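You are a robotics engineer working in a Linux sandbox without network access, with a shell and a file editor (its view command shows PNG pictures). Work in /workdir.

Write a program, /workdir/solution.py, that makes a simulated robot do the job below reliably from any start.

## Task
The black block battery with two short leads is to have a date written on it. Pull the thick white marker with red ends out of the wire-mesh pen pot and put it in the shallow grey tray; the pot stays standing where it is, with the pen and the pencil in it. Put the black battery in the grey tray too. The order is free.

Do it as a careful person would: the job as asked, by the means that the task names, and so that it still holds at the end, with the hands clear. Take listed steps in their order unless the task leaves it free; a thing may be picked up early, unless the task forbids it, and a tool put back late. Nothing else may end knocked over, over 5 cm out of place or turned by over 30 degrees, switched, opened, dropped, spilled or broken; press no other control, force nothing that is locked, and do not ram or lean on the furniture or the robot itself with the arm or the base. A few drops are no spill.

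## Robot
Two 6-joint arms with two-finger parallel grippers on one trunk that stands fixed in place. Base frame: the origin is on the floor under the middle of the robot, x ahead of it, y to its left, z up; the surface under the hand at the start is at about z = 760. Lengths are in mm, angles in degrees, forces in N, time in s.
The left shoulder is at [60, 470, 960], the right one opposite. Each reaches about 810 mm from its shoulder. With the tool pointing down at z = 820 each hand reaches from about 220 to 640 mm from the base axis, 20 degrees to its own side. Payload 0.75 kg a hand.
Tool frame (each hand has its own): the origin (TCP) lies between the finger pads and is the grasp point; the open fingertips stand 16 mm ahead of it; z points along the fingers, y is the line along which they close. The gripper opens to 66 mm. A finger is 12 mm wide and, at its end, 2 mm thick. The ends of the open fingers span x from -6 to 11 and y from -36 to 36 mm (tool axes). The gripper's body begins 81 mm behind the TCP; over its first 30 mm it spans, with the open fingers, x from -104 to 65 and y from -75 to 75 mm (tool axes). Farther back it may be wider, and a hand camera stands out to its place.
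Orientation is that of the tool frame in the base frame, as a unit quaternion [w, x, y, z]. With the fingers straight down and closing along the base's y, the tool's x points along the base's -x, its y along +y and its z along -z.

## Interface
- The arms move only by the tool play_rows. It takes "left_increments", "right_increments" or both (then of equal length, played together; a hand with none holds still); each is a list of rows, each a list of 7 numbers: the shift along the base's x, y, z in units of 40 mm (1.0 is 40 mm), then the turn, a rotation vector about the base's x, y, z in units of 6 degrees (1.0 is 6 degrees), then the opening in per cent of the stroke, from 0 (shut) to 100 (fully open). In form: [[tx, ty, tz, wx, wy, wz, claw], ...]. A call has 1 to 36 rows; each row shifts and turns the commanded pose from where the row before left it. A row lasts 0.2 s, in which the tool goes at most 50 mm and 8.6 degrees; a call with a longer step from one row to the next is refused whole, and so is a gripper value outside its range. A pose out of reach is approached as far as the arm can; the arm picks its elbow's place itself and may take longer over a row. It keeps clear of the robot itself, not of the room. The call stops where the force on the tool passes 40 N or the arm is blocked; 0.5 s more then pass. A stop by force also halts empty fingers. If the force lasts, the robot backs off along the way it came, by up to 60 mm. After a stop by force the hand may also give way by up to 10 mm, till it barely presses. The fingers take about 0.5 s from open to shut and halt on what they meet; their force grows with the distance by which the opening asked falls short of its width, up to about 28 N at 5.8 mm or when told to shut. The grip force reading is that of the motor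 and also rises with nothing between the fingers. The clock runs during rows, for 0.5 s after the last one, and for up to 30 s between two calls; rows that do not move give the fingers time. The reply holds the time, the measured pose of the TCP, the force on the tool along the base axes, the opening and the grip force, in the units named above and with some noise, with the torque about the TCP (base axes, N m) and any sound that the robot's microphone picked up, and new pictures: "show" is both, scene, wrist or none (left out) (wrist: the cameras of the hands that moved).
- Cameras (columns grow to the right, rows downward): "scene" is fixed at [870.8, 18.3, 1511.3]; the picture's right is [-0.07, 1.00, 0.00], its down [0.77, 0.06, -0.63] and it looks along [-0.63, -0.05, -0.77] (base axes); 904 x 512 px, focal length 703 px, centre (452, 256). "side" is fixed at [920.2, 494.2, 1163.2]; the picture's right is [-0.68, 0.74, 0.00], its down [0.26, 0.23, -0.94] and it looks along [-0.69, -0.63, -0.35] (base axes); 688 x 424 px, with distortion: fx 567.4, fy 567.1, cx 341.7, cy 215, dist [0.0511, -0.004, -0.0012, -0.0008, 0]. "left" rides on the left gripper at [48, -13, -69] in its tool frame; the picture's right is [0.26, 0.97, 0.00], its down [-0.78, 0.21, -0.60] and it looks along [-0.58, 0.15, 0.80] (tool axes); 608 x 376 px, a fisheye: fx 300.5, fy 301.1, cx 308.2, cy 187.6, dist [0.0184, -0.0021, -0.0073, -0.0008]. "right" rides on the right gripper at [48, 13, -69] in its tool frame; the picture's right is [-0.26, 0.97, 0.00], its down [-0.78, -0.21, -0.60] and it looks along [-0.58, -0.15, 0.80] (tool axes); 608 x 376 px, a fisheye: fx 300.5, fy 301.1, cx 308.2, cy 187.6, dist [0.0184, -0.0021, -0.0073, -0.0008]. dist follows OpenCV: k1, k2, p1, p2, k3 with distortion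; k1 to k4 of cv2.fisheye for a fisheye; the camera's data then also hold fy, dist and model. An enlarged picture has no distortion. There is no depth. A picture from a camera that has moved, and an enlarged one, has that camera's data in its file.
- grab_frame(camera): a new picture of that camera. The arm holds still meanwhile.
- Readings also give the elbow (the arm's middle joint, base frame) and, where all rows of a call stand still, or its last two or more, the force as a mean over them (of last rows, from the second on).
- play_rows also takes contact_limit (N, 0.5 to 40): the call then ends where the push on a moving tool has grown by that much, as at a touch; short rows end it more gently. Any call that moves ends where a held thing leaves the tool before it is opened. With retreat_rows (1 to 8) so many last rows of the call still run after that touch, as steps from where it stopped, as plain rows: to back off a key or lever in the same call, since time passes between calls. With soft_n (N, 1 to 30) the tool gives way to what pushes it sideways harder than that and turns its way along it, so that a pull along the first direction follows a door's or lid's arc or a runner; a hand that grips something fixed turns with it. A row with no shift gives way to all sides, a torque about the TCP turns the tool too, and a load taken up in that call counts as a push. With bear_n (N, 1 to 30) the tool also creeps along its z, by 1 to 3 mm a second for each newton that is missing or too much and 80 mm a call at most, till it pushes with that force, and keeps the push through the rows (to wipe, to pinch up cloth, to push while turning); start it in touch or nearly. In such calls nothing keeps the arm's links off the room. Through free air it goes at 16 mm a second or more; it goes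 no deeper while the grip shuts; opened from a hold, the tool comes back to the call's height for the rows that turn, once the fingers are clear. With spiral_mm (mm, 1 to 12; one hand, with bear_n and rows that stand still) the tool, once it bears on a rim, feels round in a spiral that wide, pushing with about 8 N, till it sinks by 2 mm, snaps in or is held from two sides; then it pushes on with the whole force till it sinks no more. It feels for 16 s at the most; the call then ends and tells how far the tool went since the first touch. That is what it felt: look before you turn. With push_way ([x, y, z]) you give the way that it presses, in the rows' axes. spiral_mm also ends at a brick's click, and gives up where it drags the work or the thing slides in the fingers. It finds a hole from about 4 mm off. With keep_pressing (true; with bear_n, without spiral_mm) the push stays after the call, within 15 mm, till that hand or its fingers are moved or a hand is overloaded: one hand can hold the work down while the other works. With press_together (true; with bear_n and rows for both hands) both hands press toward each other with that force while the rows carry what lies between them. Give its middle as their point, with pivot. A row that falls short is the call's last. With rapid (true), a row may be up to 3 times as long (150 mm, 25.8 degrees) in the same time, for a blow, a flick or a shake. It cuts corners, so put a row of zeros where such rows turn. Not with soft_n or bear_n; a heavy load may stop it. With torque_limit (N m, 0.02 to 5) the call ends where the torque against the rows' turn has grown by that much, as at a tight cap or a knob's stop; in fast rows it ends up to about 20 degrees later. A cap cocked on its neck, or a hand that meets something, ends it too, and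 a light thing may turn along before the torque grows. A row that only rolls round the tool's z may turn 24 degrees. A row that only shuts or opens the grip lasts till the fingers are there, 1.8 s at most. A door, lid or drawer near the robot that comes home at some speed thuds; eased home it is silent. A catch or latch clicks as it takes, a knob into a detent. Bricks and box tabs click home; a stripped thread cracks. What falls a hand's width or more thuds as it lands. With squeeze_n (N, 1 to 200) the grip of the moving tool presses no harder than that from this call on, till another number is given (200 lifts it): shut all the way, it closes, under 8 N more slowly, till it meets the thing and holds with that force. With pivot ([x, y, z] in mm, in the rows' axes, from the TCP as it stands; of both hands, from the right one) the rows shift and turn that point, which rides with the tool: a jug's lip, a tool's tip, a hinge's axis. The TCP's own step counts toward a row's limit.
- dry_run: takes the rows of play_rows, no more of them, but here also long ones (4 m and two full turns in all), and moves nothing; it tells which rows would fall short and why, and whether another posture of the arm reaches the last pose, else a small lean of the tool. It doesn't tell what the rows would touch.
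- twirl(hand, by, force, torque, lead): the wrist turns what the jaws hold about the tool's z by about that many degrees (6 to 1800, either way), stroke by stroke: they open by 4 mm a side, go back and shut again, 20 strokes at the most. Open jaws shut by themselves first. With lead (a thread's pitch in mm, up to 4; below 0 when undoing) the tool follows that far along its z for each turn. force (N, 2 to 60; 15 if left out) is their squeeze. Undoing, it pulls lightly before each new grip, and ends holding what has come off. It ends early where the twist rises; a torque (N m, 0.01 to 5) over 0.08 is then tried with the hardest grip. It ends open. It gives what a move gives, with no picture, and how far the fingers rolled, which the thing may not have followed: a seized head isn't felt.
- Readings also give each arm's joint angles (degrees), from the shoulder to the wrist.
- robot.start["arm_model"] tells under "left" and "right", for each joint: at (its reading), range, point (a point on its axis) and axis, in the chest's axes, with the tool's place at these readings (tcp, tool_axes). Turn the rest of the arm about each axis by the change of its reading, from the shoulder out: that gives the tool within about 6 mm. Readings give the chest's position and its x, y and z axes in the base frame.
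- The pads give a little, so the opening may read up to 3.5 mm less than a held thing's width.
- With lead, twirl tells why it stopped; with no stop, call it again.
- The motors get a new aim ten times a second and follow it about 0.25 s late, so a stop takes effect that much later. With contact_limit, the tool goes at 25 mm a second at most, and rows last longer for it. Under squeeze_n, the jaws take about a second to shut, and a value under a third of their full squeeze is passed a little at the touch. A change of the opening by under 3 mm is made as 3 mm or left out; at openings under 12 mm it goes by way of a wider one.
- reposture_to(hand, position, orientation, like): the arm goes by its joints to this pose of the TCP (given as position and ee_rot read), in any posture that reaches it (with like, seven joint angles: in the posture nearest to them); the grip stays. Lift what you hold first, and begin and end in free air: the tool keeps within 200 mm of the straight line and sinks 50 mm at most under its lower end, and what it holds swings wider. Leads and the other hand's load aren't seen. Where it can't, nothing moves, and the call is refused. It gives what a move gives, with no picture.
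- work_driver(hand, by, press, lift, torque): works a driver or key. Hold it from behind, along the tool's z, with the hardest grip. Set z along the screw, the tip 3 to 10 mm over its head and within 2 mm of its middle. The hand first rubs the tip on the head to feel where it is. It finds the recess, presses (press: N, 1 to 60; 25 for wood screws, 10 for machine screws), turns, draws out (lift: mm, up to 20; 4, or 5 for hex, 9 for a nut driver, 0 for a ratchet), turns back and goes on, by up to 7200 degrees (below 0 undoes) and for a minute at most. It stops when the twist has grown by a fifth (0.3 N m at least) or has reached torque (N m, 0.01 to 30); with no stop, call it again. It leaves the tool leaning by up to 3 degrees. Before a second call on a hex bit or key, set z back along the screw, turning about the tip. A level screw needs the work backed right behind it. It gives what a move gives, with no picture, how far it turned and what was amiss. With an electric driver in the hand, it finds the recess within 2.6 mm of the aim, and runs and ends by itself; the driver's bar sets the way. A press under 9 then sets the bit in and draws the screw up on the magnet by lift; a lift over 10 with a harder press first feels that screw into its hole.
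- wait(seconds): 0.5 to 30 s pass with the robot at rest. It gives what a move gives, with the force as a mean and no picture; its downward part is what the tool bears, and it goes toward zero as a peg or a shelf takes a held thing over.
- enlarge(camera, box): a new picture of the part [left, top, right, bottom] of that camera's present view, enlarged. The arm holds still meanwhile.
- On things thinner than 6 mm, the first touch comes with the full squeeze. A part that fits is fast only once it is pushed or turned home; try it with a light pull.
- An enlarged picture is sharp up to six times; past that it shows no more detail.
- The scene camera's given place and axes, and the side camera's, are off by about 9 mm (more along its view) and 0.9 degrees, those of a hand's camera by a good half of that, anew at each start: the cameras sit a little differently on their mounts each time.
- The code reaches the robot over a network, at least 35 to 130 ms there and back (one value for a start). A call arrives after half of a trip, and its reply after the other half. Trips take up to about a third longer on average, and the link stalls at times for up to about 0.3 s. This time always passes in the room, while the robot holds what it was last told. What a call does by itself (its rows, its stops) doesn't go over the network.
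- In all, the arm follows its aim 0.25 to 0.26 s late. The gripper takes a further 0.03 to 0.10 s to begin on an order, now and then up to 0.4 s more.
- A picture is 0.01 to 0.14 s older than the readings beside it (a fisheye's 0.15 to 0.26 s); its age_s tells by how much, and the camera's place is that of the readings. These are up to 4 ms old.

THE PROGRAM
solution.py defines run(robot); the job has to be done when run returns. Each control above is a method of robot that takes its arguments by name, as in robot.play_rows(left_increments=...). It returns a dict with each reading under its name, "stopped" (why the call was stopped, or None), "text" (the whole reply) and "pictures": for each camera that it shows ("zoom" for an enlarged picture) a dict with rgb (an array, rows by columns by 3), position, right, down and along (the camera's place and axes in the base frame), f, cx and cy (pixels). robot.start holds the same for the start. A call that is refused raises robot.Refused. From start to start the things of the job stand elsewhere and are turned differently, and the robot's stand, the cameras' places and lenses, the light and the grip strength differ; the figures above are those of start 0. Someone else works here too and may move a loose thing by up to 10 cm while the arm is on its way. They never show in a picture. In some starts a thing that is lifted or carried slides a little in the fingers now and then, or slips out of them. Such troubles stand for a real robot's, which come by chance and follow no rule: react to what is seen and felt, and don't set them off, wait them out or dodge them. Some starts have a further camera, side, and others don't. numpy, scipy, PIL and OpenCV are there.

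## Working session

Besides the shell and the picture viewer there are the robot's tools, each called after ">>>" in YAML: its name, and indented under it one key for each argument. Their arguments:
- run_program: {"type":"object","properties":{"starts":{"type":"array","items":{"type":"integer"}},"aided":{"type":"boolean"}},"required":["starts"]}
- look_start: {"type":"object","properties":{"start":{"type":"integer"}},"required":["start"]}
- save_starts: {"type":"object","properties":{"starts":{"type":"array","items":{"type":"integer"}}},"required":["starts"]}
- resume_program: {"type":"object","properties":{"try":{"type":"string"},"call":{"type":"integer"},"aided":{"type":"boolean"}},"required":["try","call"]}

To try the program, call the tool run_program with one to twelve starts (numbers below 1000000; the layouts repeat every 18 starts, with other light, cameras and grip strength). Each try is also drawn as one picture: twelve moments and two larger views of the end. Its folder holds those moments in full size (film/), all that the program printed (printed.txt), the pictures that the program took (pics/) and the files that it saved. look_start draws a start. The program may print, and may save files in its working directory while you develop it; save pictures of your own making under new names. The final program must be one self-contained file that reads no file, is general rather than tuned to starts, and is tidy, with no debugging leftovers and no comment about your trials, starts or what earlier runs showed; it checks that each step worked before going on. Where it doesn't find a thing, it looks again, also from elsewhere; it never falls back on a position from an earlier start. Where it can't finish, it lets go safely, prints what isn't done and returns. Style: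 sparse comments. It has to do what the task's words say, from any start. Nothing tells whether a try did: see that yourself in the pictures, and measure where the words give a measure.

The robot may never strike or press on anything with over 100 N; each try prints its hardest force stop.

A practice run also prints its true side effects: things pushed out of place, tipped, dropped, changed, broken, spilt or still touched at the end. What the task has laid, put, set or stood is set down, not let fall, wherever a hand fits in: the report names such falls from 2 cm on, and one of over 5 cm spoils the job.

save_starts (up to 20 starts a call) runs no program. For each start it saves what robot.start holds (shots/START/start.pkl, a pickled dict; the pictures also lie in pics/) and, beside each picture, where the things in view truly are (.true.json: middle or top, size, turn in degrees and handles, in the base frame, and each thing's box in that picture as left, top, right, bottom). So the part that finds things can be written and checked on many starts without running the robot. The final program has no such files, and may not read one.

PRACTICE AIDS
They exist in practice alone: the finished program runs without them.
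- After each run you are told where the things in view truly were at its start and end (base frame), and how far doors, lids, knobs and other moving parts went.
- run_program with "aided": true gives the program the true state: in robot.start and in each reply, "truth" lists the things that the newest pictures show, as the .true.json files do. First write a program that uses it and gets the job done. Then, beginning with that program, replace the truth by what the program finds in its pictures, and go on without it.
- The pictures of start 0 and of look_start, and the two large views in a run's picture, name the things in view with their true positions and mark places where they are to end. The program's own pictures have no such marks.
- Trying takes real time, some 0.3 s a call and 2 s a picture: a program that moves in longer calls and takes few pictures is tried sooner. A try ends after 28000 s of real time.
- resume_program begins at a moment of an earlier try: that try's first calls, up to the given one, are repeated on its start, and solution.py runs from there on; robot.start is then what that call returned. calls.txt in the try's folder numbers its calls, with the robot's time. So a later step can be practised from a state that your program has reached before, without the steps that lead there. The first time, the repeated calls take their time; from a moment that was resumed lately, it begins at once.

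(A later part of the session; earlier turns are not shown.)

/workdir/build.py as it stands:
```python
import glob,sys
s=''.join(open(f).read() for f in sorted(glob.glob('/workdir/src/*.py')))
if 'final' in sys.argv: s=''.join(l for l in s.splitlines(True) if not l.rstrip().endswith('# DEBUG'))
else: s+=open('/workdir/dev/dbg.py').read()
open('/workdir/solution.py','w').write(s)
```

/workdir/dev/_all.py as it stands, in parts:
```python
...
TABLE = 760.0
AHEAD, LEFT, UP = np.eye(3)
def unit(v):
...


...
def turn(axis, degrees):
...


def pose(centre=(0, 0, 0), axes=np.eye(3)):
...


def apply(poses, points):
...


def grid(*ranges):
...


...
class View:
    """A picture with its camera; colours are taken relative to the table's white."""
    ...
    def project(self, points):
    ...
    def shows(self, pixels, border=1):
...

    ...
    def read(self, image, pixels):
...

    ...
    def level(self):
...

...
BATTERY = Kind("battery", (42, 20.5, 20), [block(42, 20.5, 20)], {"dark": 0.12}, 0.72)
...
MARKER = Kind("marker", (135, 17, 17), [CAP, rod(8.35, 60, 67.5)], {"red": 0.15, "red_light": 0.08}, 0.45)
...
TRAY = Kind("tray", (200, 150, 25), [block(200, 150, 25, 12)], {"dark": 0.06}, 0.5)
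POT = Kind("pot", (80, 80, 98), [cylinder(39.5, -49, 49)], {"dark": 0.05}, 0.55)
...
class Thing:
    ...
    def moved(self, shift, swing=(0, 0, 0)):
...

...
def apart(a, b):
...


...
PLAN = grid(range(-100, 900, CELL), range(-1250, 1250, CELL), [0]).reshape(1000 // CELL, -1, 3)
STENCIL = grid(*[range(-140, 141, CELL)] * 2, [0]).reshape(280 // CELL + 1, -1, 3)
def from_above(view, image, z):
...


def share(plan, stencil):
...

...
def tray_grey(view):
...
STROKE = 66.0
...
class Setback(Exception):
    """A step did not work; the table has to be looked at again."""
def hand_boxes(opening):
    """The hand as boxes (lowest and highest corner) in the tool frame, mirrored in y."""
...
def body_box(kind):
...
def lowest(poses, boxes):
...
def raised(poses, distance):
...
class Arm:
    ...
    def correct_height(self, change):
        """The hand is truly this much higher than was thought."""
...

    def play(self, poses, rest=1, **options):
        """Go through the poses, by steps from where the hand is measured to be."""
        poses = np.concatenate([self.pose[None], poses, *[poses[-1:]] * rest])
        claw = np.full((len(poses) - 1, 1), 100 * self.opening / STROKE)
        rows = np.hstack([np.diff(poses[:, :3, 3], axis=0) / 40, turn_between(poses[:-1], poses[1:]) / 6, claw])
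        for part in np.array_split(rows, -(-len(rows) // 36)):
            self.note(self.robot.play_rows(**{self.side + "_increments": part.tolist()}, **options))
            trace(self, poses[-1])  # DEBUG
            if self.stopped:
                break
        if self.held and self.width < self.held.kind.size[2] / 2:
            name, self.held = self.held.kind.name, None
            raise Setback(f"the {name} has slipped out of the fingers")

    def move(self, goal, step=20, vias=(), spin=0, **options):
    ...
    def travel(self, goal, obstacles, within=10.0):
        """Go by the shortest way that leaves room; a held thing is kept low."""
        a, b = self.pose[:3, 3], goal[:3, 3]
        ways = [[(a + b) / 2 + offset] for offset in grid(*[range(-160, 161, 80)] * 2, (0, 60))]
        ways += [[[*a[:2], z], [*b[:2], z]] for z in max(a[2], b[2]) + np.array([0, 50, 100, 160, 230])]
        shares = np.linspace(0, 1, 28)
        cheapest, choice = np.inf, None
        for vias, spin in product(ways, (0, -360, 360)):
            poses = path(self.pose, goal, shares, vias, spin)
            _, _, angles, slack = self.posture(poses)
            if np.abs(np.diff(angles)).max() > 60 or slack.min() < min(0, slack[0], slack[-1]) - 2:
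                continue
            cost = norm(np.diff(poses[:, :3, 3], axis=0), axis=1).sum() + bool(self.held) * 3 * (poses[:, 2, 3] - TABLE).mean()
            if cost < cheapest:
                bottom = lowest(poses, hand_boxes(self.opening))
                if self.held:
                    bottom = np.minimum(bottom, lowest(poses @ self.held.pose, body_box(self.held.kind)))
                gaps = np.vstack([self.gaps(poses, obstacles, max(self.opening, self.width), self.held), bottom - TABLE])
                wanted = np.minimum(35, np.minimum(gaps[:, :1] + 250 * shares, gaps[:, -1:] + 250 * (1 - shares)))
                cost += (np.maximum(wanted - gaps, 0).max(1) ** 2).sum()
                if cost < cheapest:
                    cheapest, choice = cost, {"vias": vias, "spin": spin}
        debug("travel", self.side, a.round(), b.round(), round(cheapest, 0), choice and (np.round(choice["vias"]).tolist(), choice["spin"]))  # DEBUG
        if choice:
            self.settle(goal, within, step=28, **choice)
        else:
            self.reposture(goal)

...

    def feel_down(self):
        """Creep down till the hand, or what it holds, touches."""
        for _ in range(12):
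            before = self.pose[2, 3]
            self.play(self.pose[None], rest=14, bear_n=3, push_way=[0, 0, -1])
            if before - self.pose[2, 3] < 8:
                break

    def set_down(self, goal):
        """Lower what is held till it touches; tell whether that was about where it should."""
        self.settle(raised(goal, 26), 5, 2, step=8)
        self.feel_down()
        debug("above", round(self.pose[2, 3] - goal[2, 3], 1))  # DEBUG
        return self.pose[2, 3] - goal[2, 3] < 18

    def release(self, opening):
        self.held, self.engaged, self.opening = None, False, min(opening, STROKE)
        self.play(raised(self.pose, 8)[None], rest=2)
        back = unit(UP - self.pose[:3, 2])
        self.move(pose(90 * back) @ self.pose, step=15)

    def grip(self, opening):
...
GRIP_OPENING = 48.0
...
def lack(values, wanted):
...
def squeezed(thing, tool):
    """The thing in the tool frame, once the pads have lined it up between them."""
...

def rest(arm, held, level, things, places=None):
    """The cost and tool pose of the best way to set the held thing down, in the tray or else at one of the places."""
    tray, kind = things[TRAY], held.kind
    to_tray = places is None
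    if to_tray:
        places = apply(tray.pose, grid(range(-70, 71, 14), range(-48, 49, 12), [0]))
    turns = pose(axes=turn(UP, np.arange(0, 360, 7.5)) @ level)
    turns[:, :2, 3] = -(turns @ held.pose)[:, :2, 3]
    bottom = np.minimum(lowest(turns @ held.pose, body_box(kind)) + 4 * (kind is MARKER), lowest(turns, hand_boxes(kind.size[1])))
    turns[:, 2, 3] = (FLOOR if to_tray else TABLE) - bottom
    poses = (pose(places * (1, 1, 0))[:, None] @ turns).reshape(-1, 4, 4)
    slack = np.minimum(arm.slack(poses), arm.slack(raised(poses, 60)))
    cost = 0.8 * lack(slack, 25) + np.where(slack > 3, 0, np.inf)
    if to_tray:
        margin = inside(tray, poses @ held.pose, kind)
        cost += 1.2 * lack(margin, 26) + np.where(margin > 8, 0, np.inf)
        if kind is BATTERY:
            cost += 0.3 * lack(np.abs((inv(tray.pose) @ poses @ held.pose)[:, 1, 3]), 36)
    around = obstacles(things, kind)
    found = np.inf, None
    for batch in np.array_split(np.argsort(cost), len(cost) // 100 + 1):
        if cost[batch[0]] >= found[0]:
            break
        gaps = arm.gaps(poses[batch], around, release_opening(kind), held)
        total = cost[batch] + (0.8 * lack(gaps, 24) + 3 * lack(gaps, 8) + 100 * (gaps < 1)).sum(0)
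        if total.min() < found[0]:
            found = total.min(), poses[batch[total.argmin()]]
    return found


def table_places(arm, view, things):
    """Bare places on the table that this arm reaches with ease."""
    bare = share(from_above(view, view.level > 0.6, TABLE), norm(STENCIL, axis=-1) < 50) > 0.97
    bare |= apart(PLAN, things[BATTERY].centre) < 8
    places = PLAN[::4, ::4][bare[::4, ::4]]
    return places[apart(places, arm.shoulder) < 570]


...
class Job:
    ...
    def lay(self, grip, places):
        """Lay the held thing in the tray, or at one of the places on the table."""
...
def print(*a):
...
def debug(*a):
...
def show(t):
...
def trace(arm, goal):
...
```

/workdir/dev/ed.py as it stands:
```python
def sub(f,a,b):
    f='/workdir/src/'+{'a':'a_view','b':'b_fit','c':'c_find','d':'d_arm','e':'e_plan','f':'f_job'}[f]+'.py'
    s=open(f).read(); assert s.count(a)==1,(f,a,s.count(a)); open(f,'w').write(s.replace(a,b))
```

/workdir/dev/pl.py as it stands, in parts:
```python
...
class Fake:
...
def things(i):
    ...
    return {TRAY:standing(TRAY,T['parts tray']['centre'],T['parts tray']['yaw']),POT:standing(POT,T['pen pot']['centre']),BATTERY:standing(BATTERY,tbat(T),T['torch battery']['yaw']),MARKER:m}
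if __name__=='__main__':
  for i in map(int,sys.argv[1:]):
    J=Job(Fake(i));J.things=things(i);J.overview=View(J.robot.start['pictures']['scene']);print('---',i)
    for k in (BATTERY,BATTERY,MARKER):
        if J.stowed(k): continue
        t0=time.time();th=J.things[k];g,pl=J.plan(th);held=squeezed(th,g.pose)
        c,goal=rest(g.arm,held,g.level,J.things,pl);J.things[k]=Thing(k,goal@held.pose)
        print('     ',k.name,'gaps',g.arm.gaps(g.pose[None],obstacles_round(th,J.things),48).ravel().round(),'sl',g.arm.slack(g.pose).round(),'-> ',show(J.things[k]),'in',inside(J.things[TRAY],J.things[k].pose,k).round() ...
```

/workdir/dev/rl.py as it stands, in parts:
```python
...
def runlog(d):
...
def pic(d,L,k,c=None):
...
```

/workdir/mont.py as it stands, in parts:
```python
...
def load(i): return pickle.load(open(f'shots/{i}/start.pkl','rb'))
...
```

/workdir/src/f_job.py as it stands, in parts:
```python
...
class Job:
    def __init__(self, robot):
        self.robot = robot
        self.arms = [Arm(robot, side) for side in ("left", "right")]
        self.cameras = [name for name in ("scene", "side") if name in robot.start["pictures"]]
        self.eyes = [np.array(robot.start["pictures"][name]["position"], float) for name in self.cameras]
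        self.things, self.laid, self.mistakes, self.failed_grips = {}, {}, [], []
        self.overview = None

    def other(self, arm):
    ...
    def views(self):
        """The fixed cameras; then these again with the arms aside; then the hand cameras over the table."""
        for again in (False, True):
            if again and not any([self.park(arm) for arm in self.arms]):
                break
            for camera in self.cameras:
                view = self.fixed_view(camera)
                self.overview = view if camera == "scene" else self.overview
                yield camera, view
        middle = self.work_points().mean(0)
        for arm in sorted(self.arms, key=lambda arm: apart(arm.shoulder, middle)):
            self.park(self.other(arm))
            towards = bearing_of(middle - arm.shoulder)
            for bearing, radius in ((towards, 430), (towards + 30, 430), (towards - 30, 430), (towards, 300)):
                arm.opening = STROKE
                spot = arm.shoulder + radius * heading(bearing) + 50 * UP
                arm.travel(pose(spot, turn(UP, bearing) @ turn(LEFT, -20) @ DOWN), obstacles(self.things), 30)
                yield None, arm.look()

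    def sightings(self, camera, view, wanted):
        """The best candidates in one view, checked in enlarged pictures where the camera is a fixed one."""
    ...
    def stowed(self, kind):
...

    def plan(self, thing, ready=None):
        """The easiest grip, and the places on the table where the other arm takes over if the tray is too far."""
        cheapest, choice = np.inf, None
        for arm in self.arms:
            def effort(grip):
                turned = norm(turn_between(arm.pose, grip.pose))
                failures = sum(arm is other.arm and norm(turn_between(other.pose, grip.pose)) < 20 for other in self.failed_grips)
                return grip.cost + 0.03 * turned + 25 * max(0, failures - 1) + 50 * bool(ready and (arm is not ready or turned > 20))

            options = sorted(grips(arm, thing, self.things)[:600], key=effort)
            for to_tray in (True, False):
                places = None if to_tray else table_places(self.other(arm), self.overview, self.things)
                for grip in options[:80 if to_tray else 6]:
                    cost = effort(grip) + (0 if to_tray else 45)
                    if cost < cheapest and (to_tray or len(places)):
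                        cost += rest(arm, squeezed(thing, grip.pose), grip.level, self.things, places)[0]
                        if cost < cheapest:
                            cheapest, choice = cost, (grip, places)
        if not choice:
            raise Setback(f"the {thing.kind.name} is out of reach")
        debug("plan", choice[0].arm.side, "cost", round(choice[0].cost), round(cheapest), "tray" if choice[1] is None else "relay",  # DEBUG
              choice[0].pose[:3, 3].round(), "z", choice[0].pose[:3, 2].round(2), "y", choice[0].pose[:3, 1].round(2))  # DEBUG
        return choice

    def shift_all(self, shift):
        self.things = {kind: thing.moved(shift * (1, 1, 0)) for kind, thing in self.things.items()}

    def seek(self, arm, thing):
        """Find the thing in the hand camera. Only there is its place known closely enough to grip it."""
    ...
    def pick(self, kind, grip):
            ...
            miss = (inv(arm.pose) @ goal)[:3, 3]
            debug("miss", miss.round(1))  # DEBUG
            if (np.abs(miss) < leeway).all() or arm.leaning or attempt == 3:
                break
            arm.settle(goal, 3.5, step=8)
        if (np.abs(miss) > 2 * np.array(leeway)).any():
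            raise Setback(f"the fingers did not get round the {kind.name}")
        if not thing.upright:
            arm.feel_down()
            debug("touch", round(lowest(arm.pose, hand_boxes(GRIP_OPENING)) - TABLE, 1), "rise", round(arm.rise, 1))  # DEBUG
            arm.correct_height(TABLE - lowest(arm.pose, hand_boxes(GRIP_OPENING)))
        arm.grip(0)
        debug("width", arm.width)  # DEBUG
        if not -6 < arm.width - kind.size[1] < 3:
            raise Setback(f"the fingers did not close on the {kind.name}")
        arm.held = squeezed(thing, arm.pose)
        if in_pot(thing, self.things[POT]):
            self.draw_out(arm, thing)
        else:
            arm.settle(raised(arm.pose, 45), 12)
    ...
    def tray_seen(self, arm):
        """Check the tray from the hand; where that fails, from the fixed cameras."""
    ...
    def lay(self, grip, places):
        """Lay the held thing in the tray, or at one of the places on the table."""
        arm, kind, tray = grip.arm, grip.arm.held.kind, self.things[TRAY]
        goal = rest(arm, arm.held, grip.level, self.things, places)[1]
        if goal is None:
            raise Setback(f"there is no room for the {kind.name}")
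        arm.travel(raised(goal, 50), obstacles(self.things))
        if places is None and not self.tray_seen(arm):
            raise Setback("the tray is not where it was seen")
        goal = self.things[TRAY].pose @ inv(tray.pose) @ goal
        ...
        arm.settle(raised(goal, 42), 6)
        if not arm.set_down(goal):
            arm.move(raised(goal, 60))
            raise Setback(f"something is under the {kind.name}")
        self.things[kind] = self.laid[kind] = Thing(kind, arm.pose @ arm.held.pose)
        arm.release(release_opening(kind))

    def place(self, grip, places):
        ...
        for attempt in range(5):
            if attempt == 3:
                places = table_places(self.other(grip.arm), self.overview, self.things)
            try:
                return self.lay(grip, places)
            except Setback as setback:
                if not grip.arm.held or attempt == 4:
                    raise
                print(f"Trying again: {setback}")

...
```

```bash
cd /workdir/dev && cat > t2.py <<'E'
from lib import *
R=[]
for i in STARTS:
    st=load(i);T=lay(i);v=View(st['pictures']['scene']);c=np.array(T['pen pot']['centre'])
    a=T['pen pot']['yaw']+90;M=turn(UP,a)
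    def lv(xs):
        P=grid(xs,range(-500,500,10),[0])@M.T+[c[0],c[1],760];px=v.project(P);px=px[v.shows(px)].astype(int);return v.level[px[:,1],px[:,0]]
    f=lv(range(-330,-240,10));t=lv(range(-160,-60,10))
    R.append((i,np.percentile(f,95),np.percentile(f,99),np.percentile(t,40),np.percentile(t,60)))
R=np.array(R);print(len(R));print(np.percentile(R[:,1:],[0,5,25,50,75,95,100],axis=0).round(2));print(R[np.argsort(-R[:,1])[:10]].round(2))
E
OMP_NUM_THREADS=1 python t2.py
```

```text
118
[[0.23 0.28 0.7  0.85]
 [0.28 0.35 0.73 0.94]
 [0.51 0.56 0.83 0.98]
 [0.57 0.6  0.89 1.  ]
 [0.61 0.64 0.95 1.05]
 [0.67 0.69 0.98 1.09]
 [0.72 0.74 1.02 1.13]]
[[    48.        0.72      0.74      0.97      1.11]
 [    80.        0.68      0.69      0.89      0.98]
 [    52.        0.67      0.7       0.97      1.1 ]
 [    16.        0.67      0.68      0.94      1.11]
 [    82.        0.67      0.68      0.96      1.07]
 [    28.        0.67      0.68      0.95      1.13]
 [500002.        0.66      0.67      0.92      1.05]
 [    65.        0.66      0.69      0.83      0.96]
 [    30.        0.65      0.68      0.97      1.01]
 [   106.        0.65      0.69      0.98      1.09]]
```

```bash
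cd /workdir/dev && python - <<'E'
from ed import sub
sub('d','''        self.held, self.engaged, self.opening = None, False, min(opening, STROKE)
        self.play(raised(self.pose, 8)[None], rest=2)
        back = unit(UP - self.pose[:3, 2])
        self.move(pose(90 * back) @ self.pose, step=15)
''','''        """Ease off before opening, so that the fingertips drag nothing along."""
        self.held, self.engaged = None, False
        self.play(raised(self.pose, 14)[None])
        self.grip(min(opening, STROKE))
        self.move(raised(self.pose, 100), step=15)
''')
sub('d','''    def feel_down(self):
        """Creep down till the hand, or what it holds, touches."""
        for _ in range(12):
            before = self.pose[2, 3]
            self.play(self.pose[None], rest=14, bear_n=3, push_way=[0, 0, -1])
            if before - self.pose[2, 3] < 8:
                break
''','''    def feel_down(self):
        """Creep down till the hand, or what it holds, touches; tell whether it does."""
        while self.bottom(self.pose) > TABLE - 35:
            before = self.pose[2, 3]
            self.play(self.pose[None], rest=14, bear_n=3, push_way=[0, 0, -1])
            if before - self.pose[2, 3] < 8:
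                return True
        return False
''')
sub('d','''        self.feel_down()
        debug("above", round(self.pose[2, 3] - goal[2, 3], 1))  # DEBUG
        return self.pose[2, 3] - goal[2, 3] < 18
''','''        touched = self.feel_down()
        debug("above", round(self.pose[2, 3] - goal[2, 3], 1))  # DEBUG
        return touched and self.pose[2, 3] - goal[2, 3] < 18
''')
sub('d','''                bottom = lowest(poses, hand_boxes(self.opening))
                if self.held:
                    bottom = np.minimum(bottom, lowest(poses @ self.held.pose, body_box(self.held.kind)))
                gaps = np.vstack([self.gaps(poses, obstacles, max(self.opening, self.width), self.held), bottom - TABLE])
''','''                gaps = self.gaps(poses, obstacles, max(self.opening, self.width), self.held)
                gaps = np.vstack([gaps, self.bottom(poses) - TABLE])
''')
sub('d','''    def play(self, poses''','''    def bottom(self, poses):
        hand = lowest(poses, hand_boxes(max(self.opening, self.width)))
        return np.minimum(hand, lowest(poses @ self.held.pose, body_box(self.held.kind))) if self.held else hand

    def play(self, poses''')
sub('f','''            arm.feel_down()
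            debug("touch", round(lowest(arm.pose, hand_boxes(GRIP_OPENING)) - TABLE, 1), "rise", round(arm.rise, 1))  # DEBUG
            arm.correct_height(TABLE - lowest(arm.pose, hand_boxes(GRIP_OPENING)))
''','''            arm.feel_down()
            debug("touch", round(arm.bottom(arm.pose) - TABLE, 1), "rise", round(arm.rise, 1))  # DEBUG
            arm.correct_height(TABLE - arm.bottom(arm.pose))
''')
sub('f','''            arm.move(raised(goal, 60))
            raise Setback(f"something is under the {kind.name}")
''','''            arm.move(raised(goal, 60))
            raise Setback(f"the {kind.name} did not come to rest where it should")
''')
sub('e','''def rest(arm, held, level, things, places=None):
    """The cost and tool pose of the best way to set the held thing down, in the tray or else at one of the places."""
    tray, kind = things[TRAY], held.kind
    to_tray = places is None
    if to_tray:
        places = apply(tray.pose, grid(range(-70, 71, 14), range(-48, 49, 12), [0]))
    turns''','''def rest(arm, held, level, things, bare=None):
    """The cost and tool pose of the best way to set the held thing down.

    That is in the tray, or else at one of the bare places, where the other arm can take it.
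    """
    tray, kind = things[TRAY], held.kind
    to_tray = bare is None
    if to_tray:
        places = apply(tray.pose, grid(range(-70, 71, 14), range(-48, 49, 12), [0]))
    else:
        places = bare[apart(bare, arm.shoulder) < 700]
        places = places[np.argsort(apart(places, arm.shoulder * (1, -1, 1)))[:150]]
    turns''')
sub('e','''            cost += 0.3 * lack(np.abs((inv(tray.pose) @ poses @ held.pose)[:, 1, 3]), 36)
''','''            cost += 0.3 * lack(np.abs((inv(tray.pose) @ poses @ held.pose)[:, 1, 3]), 36)
    else:
        cost += 0.6 * lack(550, apart((poses @ held.pose)[:, :3, 3], arm.shoulder * (1, -1, 1)))
''')
sub('e','''        if cost[batch[0]] >= found[0]:
''','''        if not len(batch) or cost[batch[0]] >= found[0]:
''')
sub('e','''def table_places(arm, view, things):
    """Bare places on the table that this arm reaches with ease."""
    bare = share(from_above(view, view.level > 0.6, TABLE), norm(STENCIL, axis=-1) < 50) > 0.97
    bare |= apart(PLAN, things[BATTERY].centre) < 8
    places = PLAN[::4, ::4][bare[::4, ::4]]
    return places[apart(places, arm.shoulder) < 570]
''','''def bare_places(view):
    white = (view.level > 0.7) & ~((view.bluish > 0.08) & tray_grey(view))
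    bare = share(from_above(view, white, TABLE), norm(STENCIL, axis=-1) < 50) > 0.97
    return PLAN[::4, ::4][bare[::4, ::4]]
''')
sub('f','''        self.overview = None
''','''        self.bare = np.zeros((0, 3))
''')
sub('f','''                self.overview = view if camera == "scene" else self.overview
''','''                if camera == "scene":
                    self.bare = bare_places(view)
''')
sub('f','''        """The easiest grip, and the places on the table where the other arm takes over if the tray is too far."""''','''        """The easiest grip, and whether it takes the thing to the tray or only to where the other arm takes over."""''')
sub('f','''                places = None if to_tray else table_places(self.other(arm), self.overview, self.things)
                for grip in options[:80 if to_tray else 6]:
                    cost = effort(grip) + (0 if to_tray else 45)
                    if cost < cheapest and (to_tray or len(places)):
                        cost += rest(arm, squeezed(thing, grip.pose), grip.level, self.things, places)[0]
                        if cost < cheapest:
                            cheapest, choice = cost, (grip, places)
''','''                for grip in options[:80 if to_tray else 20]:
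                    cost = effort(grip) + (0 if to_tray else 45)
                    if cost < cheapest:
                        cost += self.rest(grip, squeezed(thing, grip.pose), to_tray)[0]
                        if cost < cheapest:
                            cheapest, choice = cost, (grip, to_tray)
''')
sub('f','"tray" if choice[1] is None else "relay"','"tray" if choice[1] else "relay"')
sub('f','''    def plan(self, thing''','''    def rest(self, grip, held, to_tray):
        return rest(grip.arm, held, grip.level, self.things, None if to_tray else self.bare)

    def plan(self, thing''')
sub('f','''        self.things = {kind: thing.moved(shift * (1, 1, 0)) for kind, thing in self.things.items()}
''','''        self.things = {kind: thing.moved(shift * (1, 1, 0)) for kind, thing in self.things.items()}
        self.bare = self.bare + shift * (1, 1, 0)
''')
s=open('/workdir/src/f_job.py').read()
s=s.replace('grip, places','grip, to_tray')
open('/workdir/src/f_job.py','w').write(s)
sub('f','''goal = rest(arm, arm.held, grip.level, self.things, places)[1]''','''goal = self.rest(grip, arm.held, to_tray)[1]''')
sub('f','if places is None and not self.tray_seen(arm):','if to_tray and not self.tray_seen(arm):')
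sub('f','''            if attempt == 3:
                places = table_places(self.other(grip.arm), self.overview, self.things)
            try:
                return self.lay(grip, to_tray)
''','''            try:
                return self.lay(grip, to_tray and attempt < 3)
''')
sub('f','"""Lay the held thing in the tray, or at one of the places on the table."""\n        ','')
E
python - <<'E'
s=open('/workdir/dev/pl.py').read()
s=s.replace("J.overview=View(J.robot.start['pictures']['scene'])","J.bare=bare(i)").replace("rest(g.arm,held,g.level,J.things,pl)","J.rest(g,held,pl)")
s=s.replace("if __name__","""def bare(i):
    T=lay(i);c=np.array(T['pen pot']['centre'])*(1,1,0);P=grid(range(-152,60,16),range(-400,400,16),[0])@turn(UP,T['pen pot']['yaw']+90).T+c
    th=things(i);return P[(apart(P,c)>85)&(np.abs(apply(inv(th[TRAY].pose),P)[:,:2])>(145,120)).any(1)&(apart(P,th[BATTERY].centre)>60)]
if __name__""").replace("for k in (BATTERY,BATTERY,MARKER)","for k in (BATTERY,BATTERY,BATTERY,MARKER)")
open('/workdir/dev/pl.py','w').write(s)
E
cat > t1.py <<'E'
from rl import *
from pl import Fake,things
for d in ('015_start16','015_start12','015_start76','015_start87'):
  L=runlog(d);i=int(d.split('start')[1])
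  k=[i for i,l in enumerate(L) if l[0]=='grab_frame'][0]
  v=View(pic(d,L,k,'scene'))
  J=Job(Fake(i));J.things={k:t for k,t in J.sightings(None,v,set()).items()};th=things(i);sh=J.things[POT].centre-th[POT].centre;print(d,sh.round())
  J.things=th;J.bare=bare_places(v)-sh*(1,1,0)
  for k in (BATTERY,BATTERY,BATTERY):
        if J.stowed(k): continue
        th=J.things[k];g,pl=J.plan(th);held=squeezed(th,g.pose)
        c,goal=J.rest(g,held,pl);J.things[k]=Thing(k,goal@held.pose);print(show(J.things[k]))
E
OMP_NUM_THREADS=1 python t1.py;OMP_NUM_THREADS=1 python pl.py $(seq 0 17) 2>&1 | grep -v "marker\|^plan left.* 8[0-9][0-9].\]"| cut -c1-220
```

```text
seen None tray(417,216,772 yaw48 el0 s0.63) pot(529,8,809 yaw2 el0 s0.70)
015_start16 [ 9.  8. -0.]
plan right cost 0 67 relay [ 421. -162.  779.] z [ 0.  0. -1.] y [-0.1   0.99  0.  ]
battery(371,-26,770 yaw-129 el0 s0.00)
plan left cost 11 16 tray [372. -24. 783.] z [ 0.11 -0.09 -0.99] y [-0.77  0.62 -0.14]
battery(443,208,774 yaw141 el-0 s0.00)
seen None tray(428,202,772 yaw88 el0 s0.84) pot(488,10,809 yaw1 el0 s0.75)
015_start12 [18. 10.  0.]
plan right cost 10 55 relay [ 471. -136.  783.] z [ 0.01  0.14 -0.99] y [0.07 0.99 0.14]
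battery(314,36,770 yaw-71 el0 s0.00)
plan left cost 5 11 tray [315.  34. 779.] z [ 0.  0. -1.] y [0.95 0.32 0.  ]
battery(387,195,774 yaw4 el0 s0.00)
seen None tray(422,155,772 yaw168 el-0 s0.33) pot(448,-84,809 yaw0 el-0 s0.89)
015_start76 [28. 16. -0.]
plan right cost 55 71 tray [ 452. -186.  778.] z [ 0.28  0.58 -0.77] y [ 0.9  -0.44  0.  ]
battery(364,149,774 yaw-101 el-0 s0.00)
seen None tray(395,186,772 yaw132 el-0 s0.91) pot(428,-101,809 yaw-0 el-0 s0.87)
015_start87 [ 8. -1.  0.]
plan right cost 21 53 tray [ 338. -182.  778.] z [-0.17  0.62 -0.77] y [0.97 0.26 0.  ]
battery(409,139,774 yaw45 el-0 s0.00)
--- 0
plan right cost 0 46 relay [ 496. -197.  779.] z [ 0.  0. -1.] y [0.22 0.97 0.  ]
      battery gaps [240. 225.  30.  77.] sl 70.0 ->  battery(318,14,770 yaw17 el0 s0.00) in -80.0 sl 34.0 gaps [64. 26. 37. 54.] 1.1s
plan left cost 2 6 tray [320.  15. 779.] z [ 0.  0. -1.] y [-0.29  0.96  0.  ]
      battery gaps [64. 25. 37. 54.] sl 61.0 ->  battery(464,195,774 yaw92 el0 s0.00) in 26.0 sl 46.0 gaps [203.  26. 140. 156.] 1.0s
--- 1
plan right cost 2 50 relay [ 456. -183.  780.] z [ 0.04 -0.13 -0.99] y [0.96 0.29 0.  ]
      battery gaps [190. 221.  77. 121.] sl 56.0 ->  battery(368,16,770 yaw-133 el0 s0.00) in -138.0 sl 36.0 gaps [108.  68.  50.  72.] 1.2s
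plan left cost 2 7 tray [370.  18. 779.] z [ 0.  0. -1.] y [-0.73  0.68  0.  ]
      battery gaps [116.  60.  41.  72.] sl 37.0 ->  battery(432,248,774 yaw167 el0 s0.00) in 26.0 sl 73.0 gaps [179.  27. 146. 162.] 0.8s
--- 2
plan right cost 7 21 tray [ 400. -205.  780.] z [-0.38  0.15 -0.91] y [0.36 0.93 0.  ]
      battery gaps [174. 161.  53.  99.] sl 86.0 ->  battery(357,86,774 yaw92 el-0 s0.00) in 32.0 sl 29.0 gaps [97. 13. 29. 56.] 1.9s
--- 3
plan right cost 0 45 relay [ 478. -224.  779.] z [ 0.  0. -1.] y [-0.24  0.97  0.  ]
      battery gaps [222. 211.  55. 104.] sl 86.0 ->  battery(318,-2,770 yaw-76 el0 s0.00) in -126.0 sl 35.0 gaps [57. 52. 43. 69.] 1.0s
plan left cost 0 6 tray [319.  -4. 779.] z [ 0.  0. -1.] y [0.97 0.24 0.  ]
      battery gaps [57. 48. 43. 69.] sl 45.0 ->  battery(348,150,774 yaw-114 el0 s0.00) in 27.0 sl 72.0 gaps [ 86.  29. 119. 134.] 0.8s
--- 4
plan right cost 55 71 tray [ 452. -186.  778.] z [ 0.28  0.58 -0.77] y [ 0.9  -0.44  0.  ]
      battery gaps [163. 208.  15.  62.] sl 22.0 ->  battery(364,149,774 yaw-101 el-0 s0.00) in 51.0 sl 25.0 gaps [88. 23. 36. 67.] 2.4s
--- 5
plan right cost 58 64 tray [ 450. -180.  786.] z [ 0.22  0.5  -0.84] y [-0.8   0.58  0.14]
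      battery gaps [174. 147.  10.  50.] sl 21.0 ->  battery(347,108,775 yaw-149 el-4 s0.00) in 27.0 sl 43.0 gaps [ 60.  25.  84. 100.] 0.4s
--- 6
plan right cost 12 59 relay [ 436. -140.  781.] z [ 0.17  0.21 -0.96] y [-0.78  0.63  0.  ]
      battery gaps [166. 185.  19.  66.] sl 42.0 ->  battery(334,32,770 yaw-122 el0 s0.00) in -93.0 sl 63.0 gaps [64. 51. 32. 66.] 0.9s
plan left cost 3 10 tray [332.  29. 780.] z [ 0.07  0.12 -0.99] y [ 0.85 -0.52  0.  ]
      battery gaps [62. 55. 28. 62.] sl 53.0 ->  battery(374,190,774 yaw36 el0 s0.00) in 26.0 sl 76.0 gaps [131.  30.  96. 112.] 0.8s
--- 7
plan right cost 0 45 relay [ 492. -171.  779.] z [ 0.  0. -1.] y [0.09 1.   0.  ]
      battery gaps [239. 225. 102. 151.] sl 59.0 ->  battery(334,2,770 yaw-118 el0 s0.00) in -157.0 sl 36.0 gaps [74. 81. 29. 55.] 1.1s
plan left cost 1 7 tray [335.   4. 779.] z [ 0.  0. -1.] y [-0.89  0.46  0.  ]
      battery gaps [74. 81. 29. 55.] sl 44.0 ->  battery(404,179,774 yaw-95 el0 s0.00) in 27.0 sl 47.0 gaps [143.  29.  35.  53.] 0.8s
--- 8
plan right cost 46 73 tray [ 382. -146.  782.] z [ 0.6   0.22 -0.77] y [-0.34  0.94  0.  ]
      battery gaps [ 79. 146.  29.  68.] sl 20.0 ->  battery(405,139,774 yaw-130 el-0 s0.00) in 38.0 sl 14.0 gaps [109.  14. 100. 115.] 1.7s
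--- 9
plan left cost 19 25 tray [665. 462. 787.] z [ 0.27  0.04 -0.96] y [0.95 0.13 0.28]
      battery gaps [260. 293. 120. 166.] sl 34.0 ->  battery(294,774,774 yaw-172 el-0 s0.00) in 27.0 sl 37.0 gaps [126.  24.  76.  91.] 0.3s
--- 10
plan right cost 2 50 relay [ 440. -143.  780.] z [ 0.   -0.14 -0.99] y [1.   0.03 0.  ]
      battery gaps [178. 155.  45.  87.] sl 38.0 ->  battery(368,16,770 yaw32 el-0 s0.00) in -129.0 sl 33.0 gaps [105.  63.  28.  51.] 1.5s
plan left cost 5 10 tray [369.  17. 780.] z [ 0.12  0.07 -0.99] y [-0.53  0.85  0.  ]
      battery gaps [105.  60.  28.  51.] sl 36.0 ->  battery(455,168,774 yaw-36 el-0 s0.00) in 26.0 sl 67.0 gaps [193.  29.  46.  62.] 1.0s
--- 11
plan right cost 22 44 tray [ 471. -127.  782.] z [ 0.22  0.48 -0.85] y [-0.91  0.41  0.  ]
      battery gaps [189. 164.  42.  88.] sl 23.0 ->  battery(329,134,774 yaw-99 el-0 s0.00) in 27.0 sl 28.0 gaps [60. 11. 17. 32.] 1.6s
--- 12
plan right cost 10 55 relay [ 471. -136.  783.] z [ 0.01  0.14 -0.99] y [0.07 0.99 0.14]
      battery gaps [218. 178.  30.  77.] sl 73.0 ->  battery(318,32,770 yaw-64 el0 s0.00) in -92.0 sl 41.0 gaps [48. 32. 53. 79.] 1.5s
plan left cost 6 11 tray [319.  30. 779.] z [ 0.  0. -1.] y [0.9  0.44 0.  ]
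      battery gaps [58. 21. 44. 70.] sl 70.0 ->  battery(387,181,774 yaw-176 el0 s0.00) in 26.0 sl 37.0 gaps [94. 26. 80. 98.] 0.9s
--- 13
plan right cost 20 29 tray [ 469. -148.  783.] z [ 0.12  0.53 -0.84] y [ 0.9  -0.42 -0.14]
      battery gaps [196. 171.  27.  73.] sl 40.0 ->  battery(361,126,774 yaw-145 el0 s0.00) in 27.0 sl 28.0 gaps [28. 21. 48. 63.] 1.6s
--- 14
plan right cost 45 61 tray [ 392. -190.  782.] z [ 0.59  0.25 -0.77] y [-0.39  0.92  0.  ]
      battery gaps [ 87. 155.  15.  58.] sl 14.0 ->  battery(419,106,774 yaw-142 el-0 s0.00) in 39.0 sl 28.0 gaps [116.  15.  57.  70.] 2.1s
--- 15
plan right cost 21 53 tray [ 338. -182.  778.] z [-0.17  0.62 -0.77] y [0.97 0.26 0.  ]
      battery gaps [ 88. 212.  27.  72.] sl 62.0 ->  battery(409,139,774 yaw45 el-0 s0.00) in 38.0 sl 13.0 gaps [81.  9. 79. 99.] 2.1s
--- 16
plan right cost 2 48 relay [ 422. -162.  780.] z [-0.14 -0.01 -0.99] y [-0.1   0.99  0.  ]
      battery gaps [178. 178.  68. 111.] sl 82.0 ->  battery(368,16,770 yaw13 el0 s0.00) in -91.0 sl 32.0 gaps [57. 26. 55. 88.] 1.2s
plan left cost 7 11 tray [368.  16. 781.] z [ 0.27  0.06 -0.96] y [-0.23  0.97  0.  ]
      battery gaps [91. 27. 26. 59.] sl 53.0 ->  battery(443,208,774 yaw-39 el-0 s0.00) in 26.0 sl 33.0 gaps [172.  29.  97. 112.] 1.1s
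--- 17
plan right cost 24 46 tray [ 381. -122.  782.] z [-0.19  0.61 -0.77] y [-0.96 -0.29  0.  ]
      battery gaps [133. 144.  23.  65.] sl 52.0 ->  battery(403,130,774 yaw-118 el-0 s0.00) in 33.0 sl 25.0 gaps [113.  10.  41.  56.] 1.8s
```

```bash
cd /workdir && python build.py && python -c "import solution"; cat > dev/sm.sh <<'E'
#!/bin/bash
# summary of a batch
for d in /workdir/runs/$1_start*; do echo "== $(basename $d)"; grep "!!\|touch\|above\|width\|plan " $d/trace.txt | sed -E 's/ z \[.*//; s/ +/ /g' | tr '\n' ';' | cut -c1-${2:-900}; echo; done
E
chmod +x dev/sm.sh
```

```text
(no output)
```

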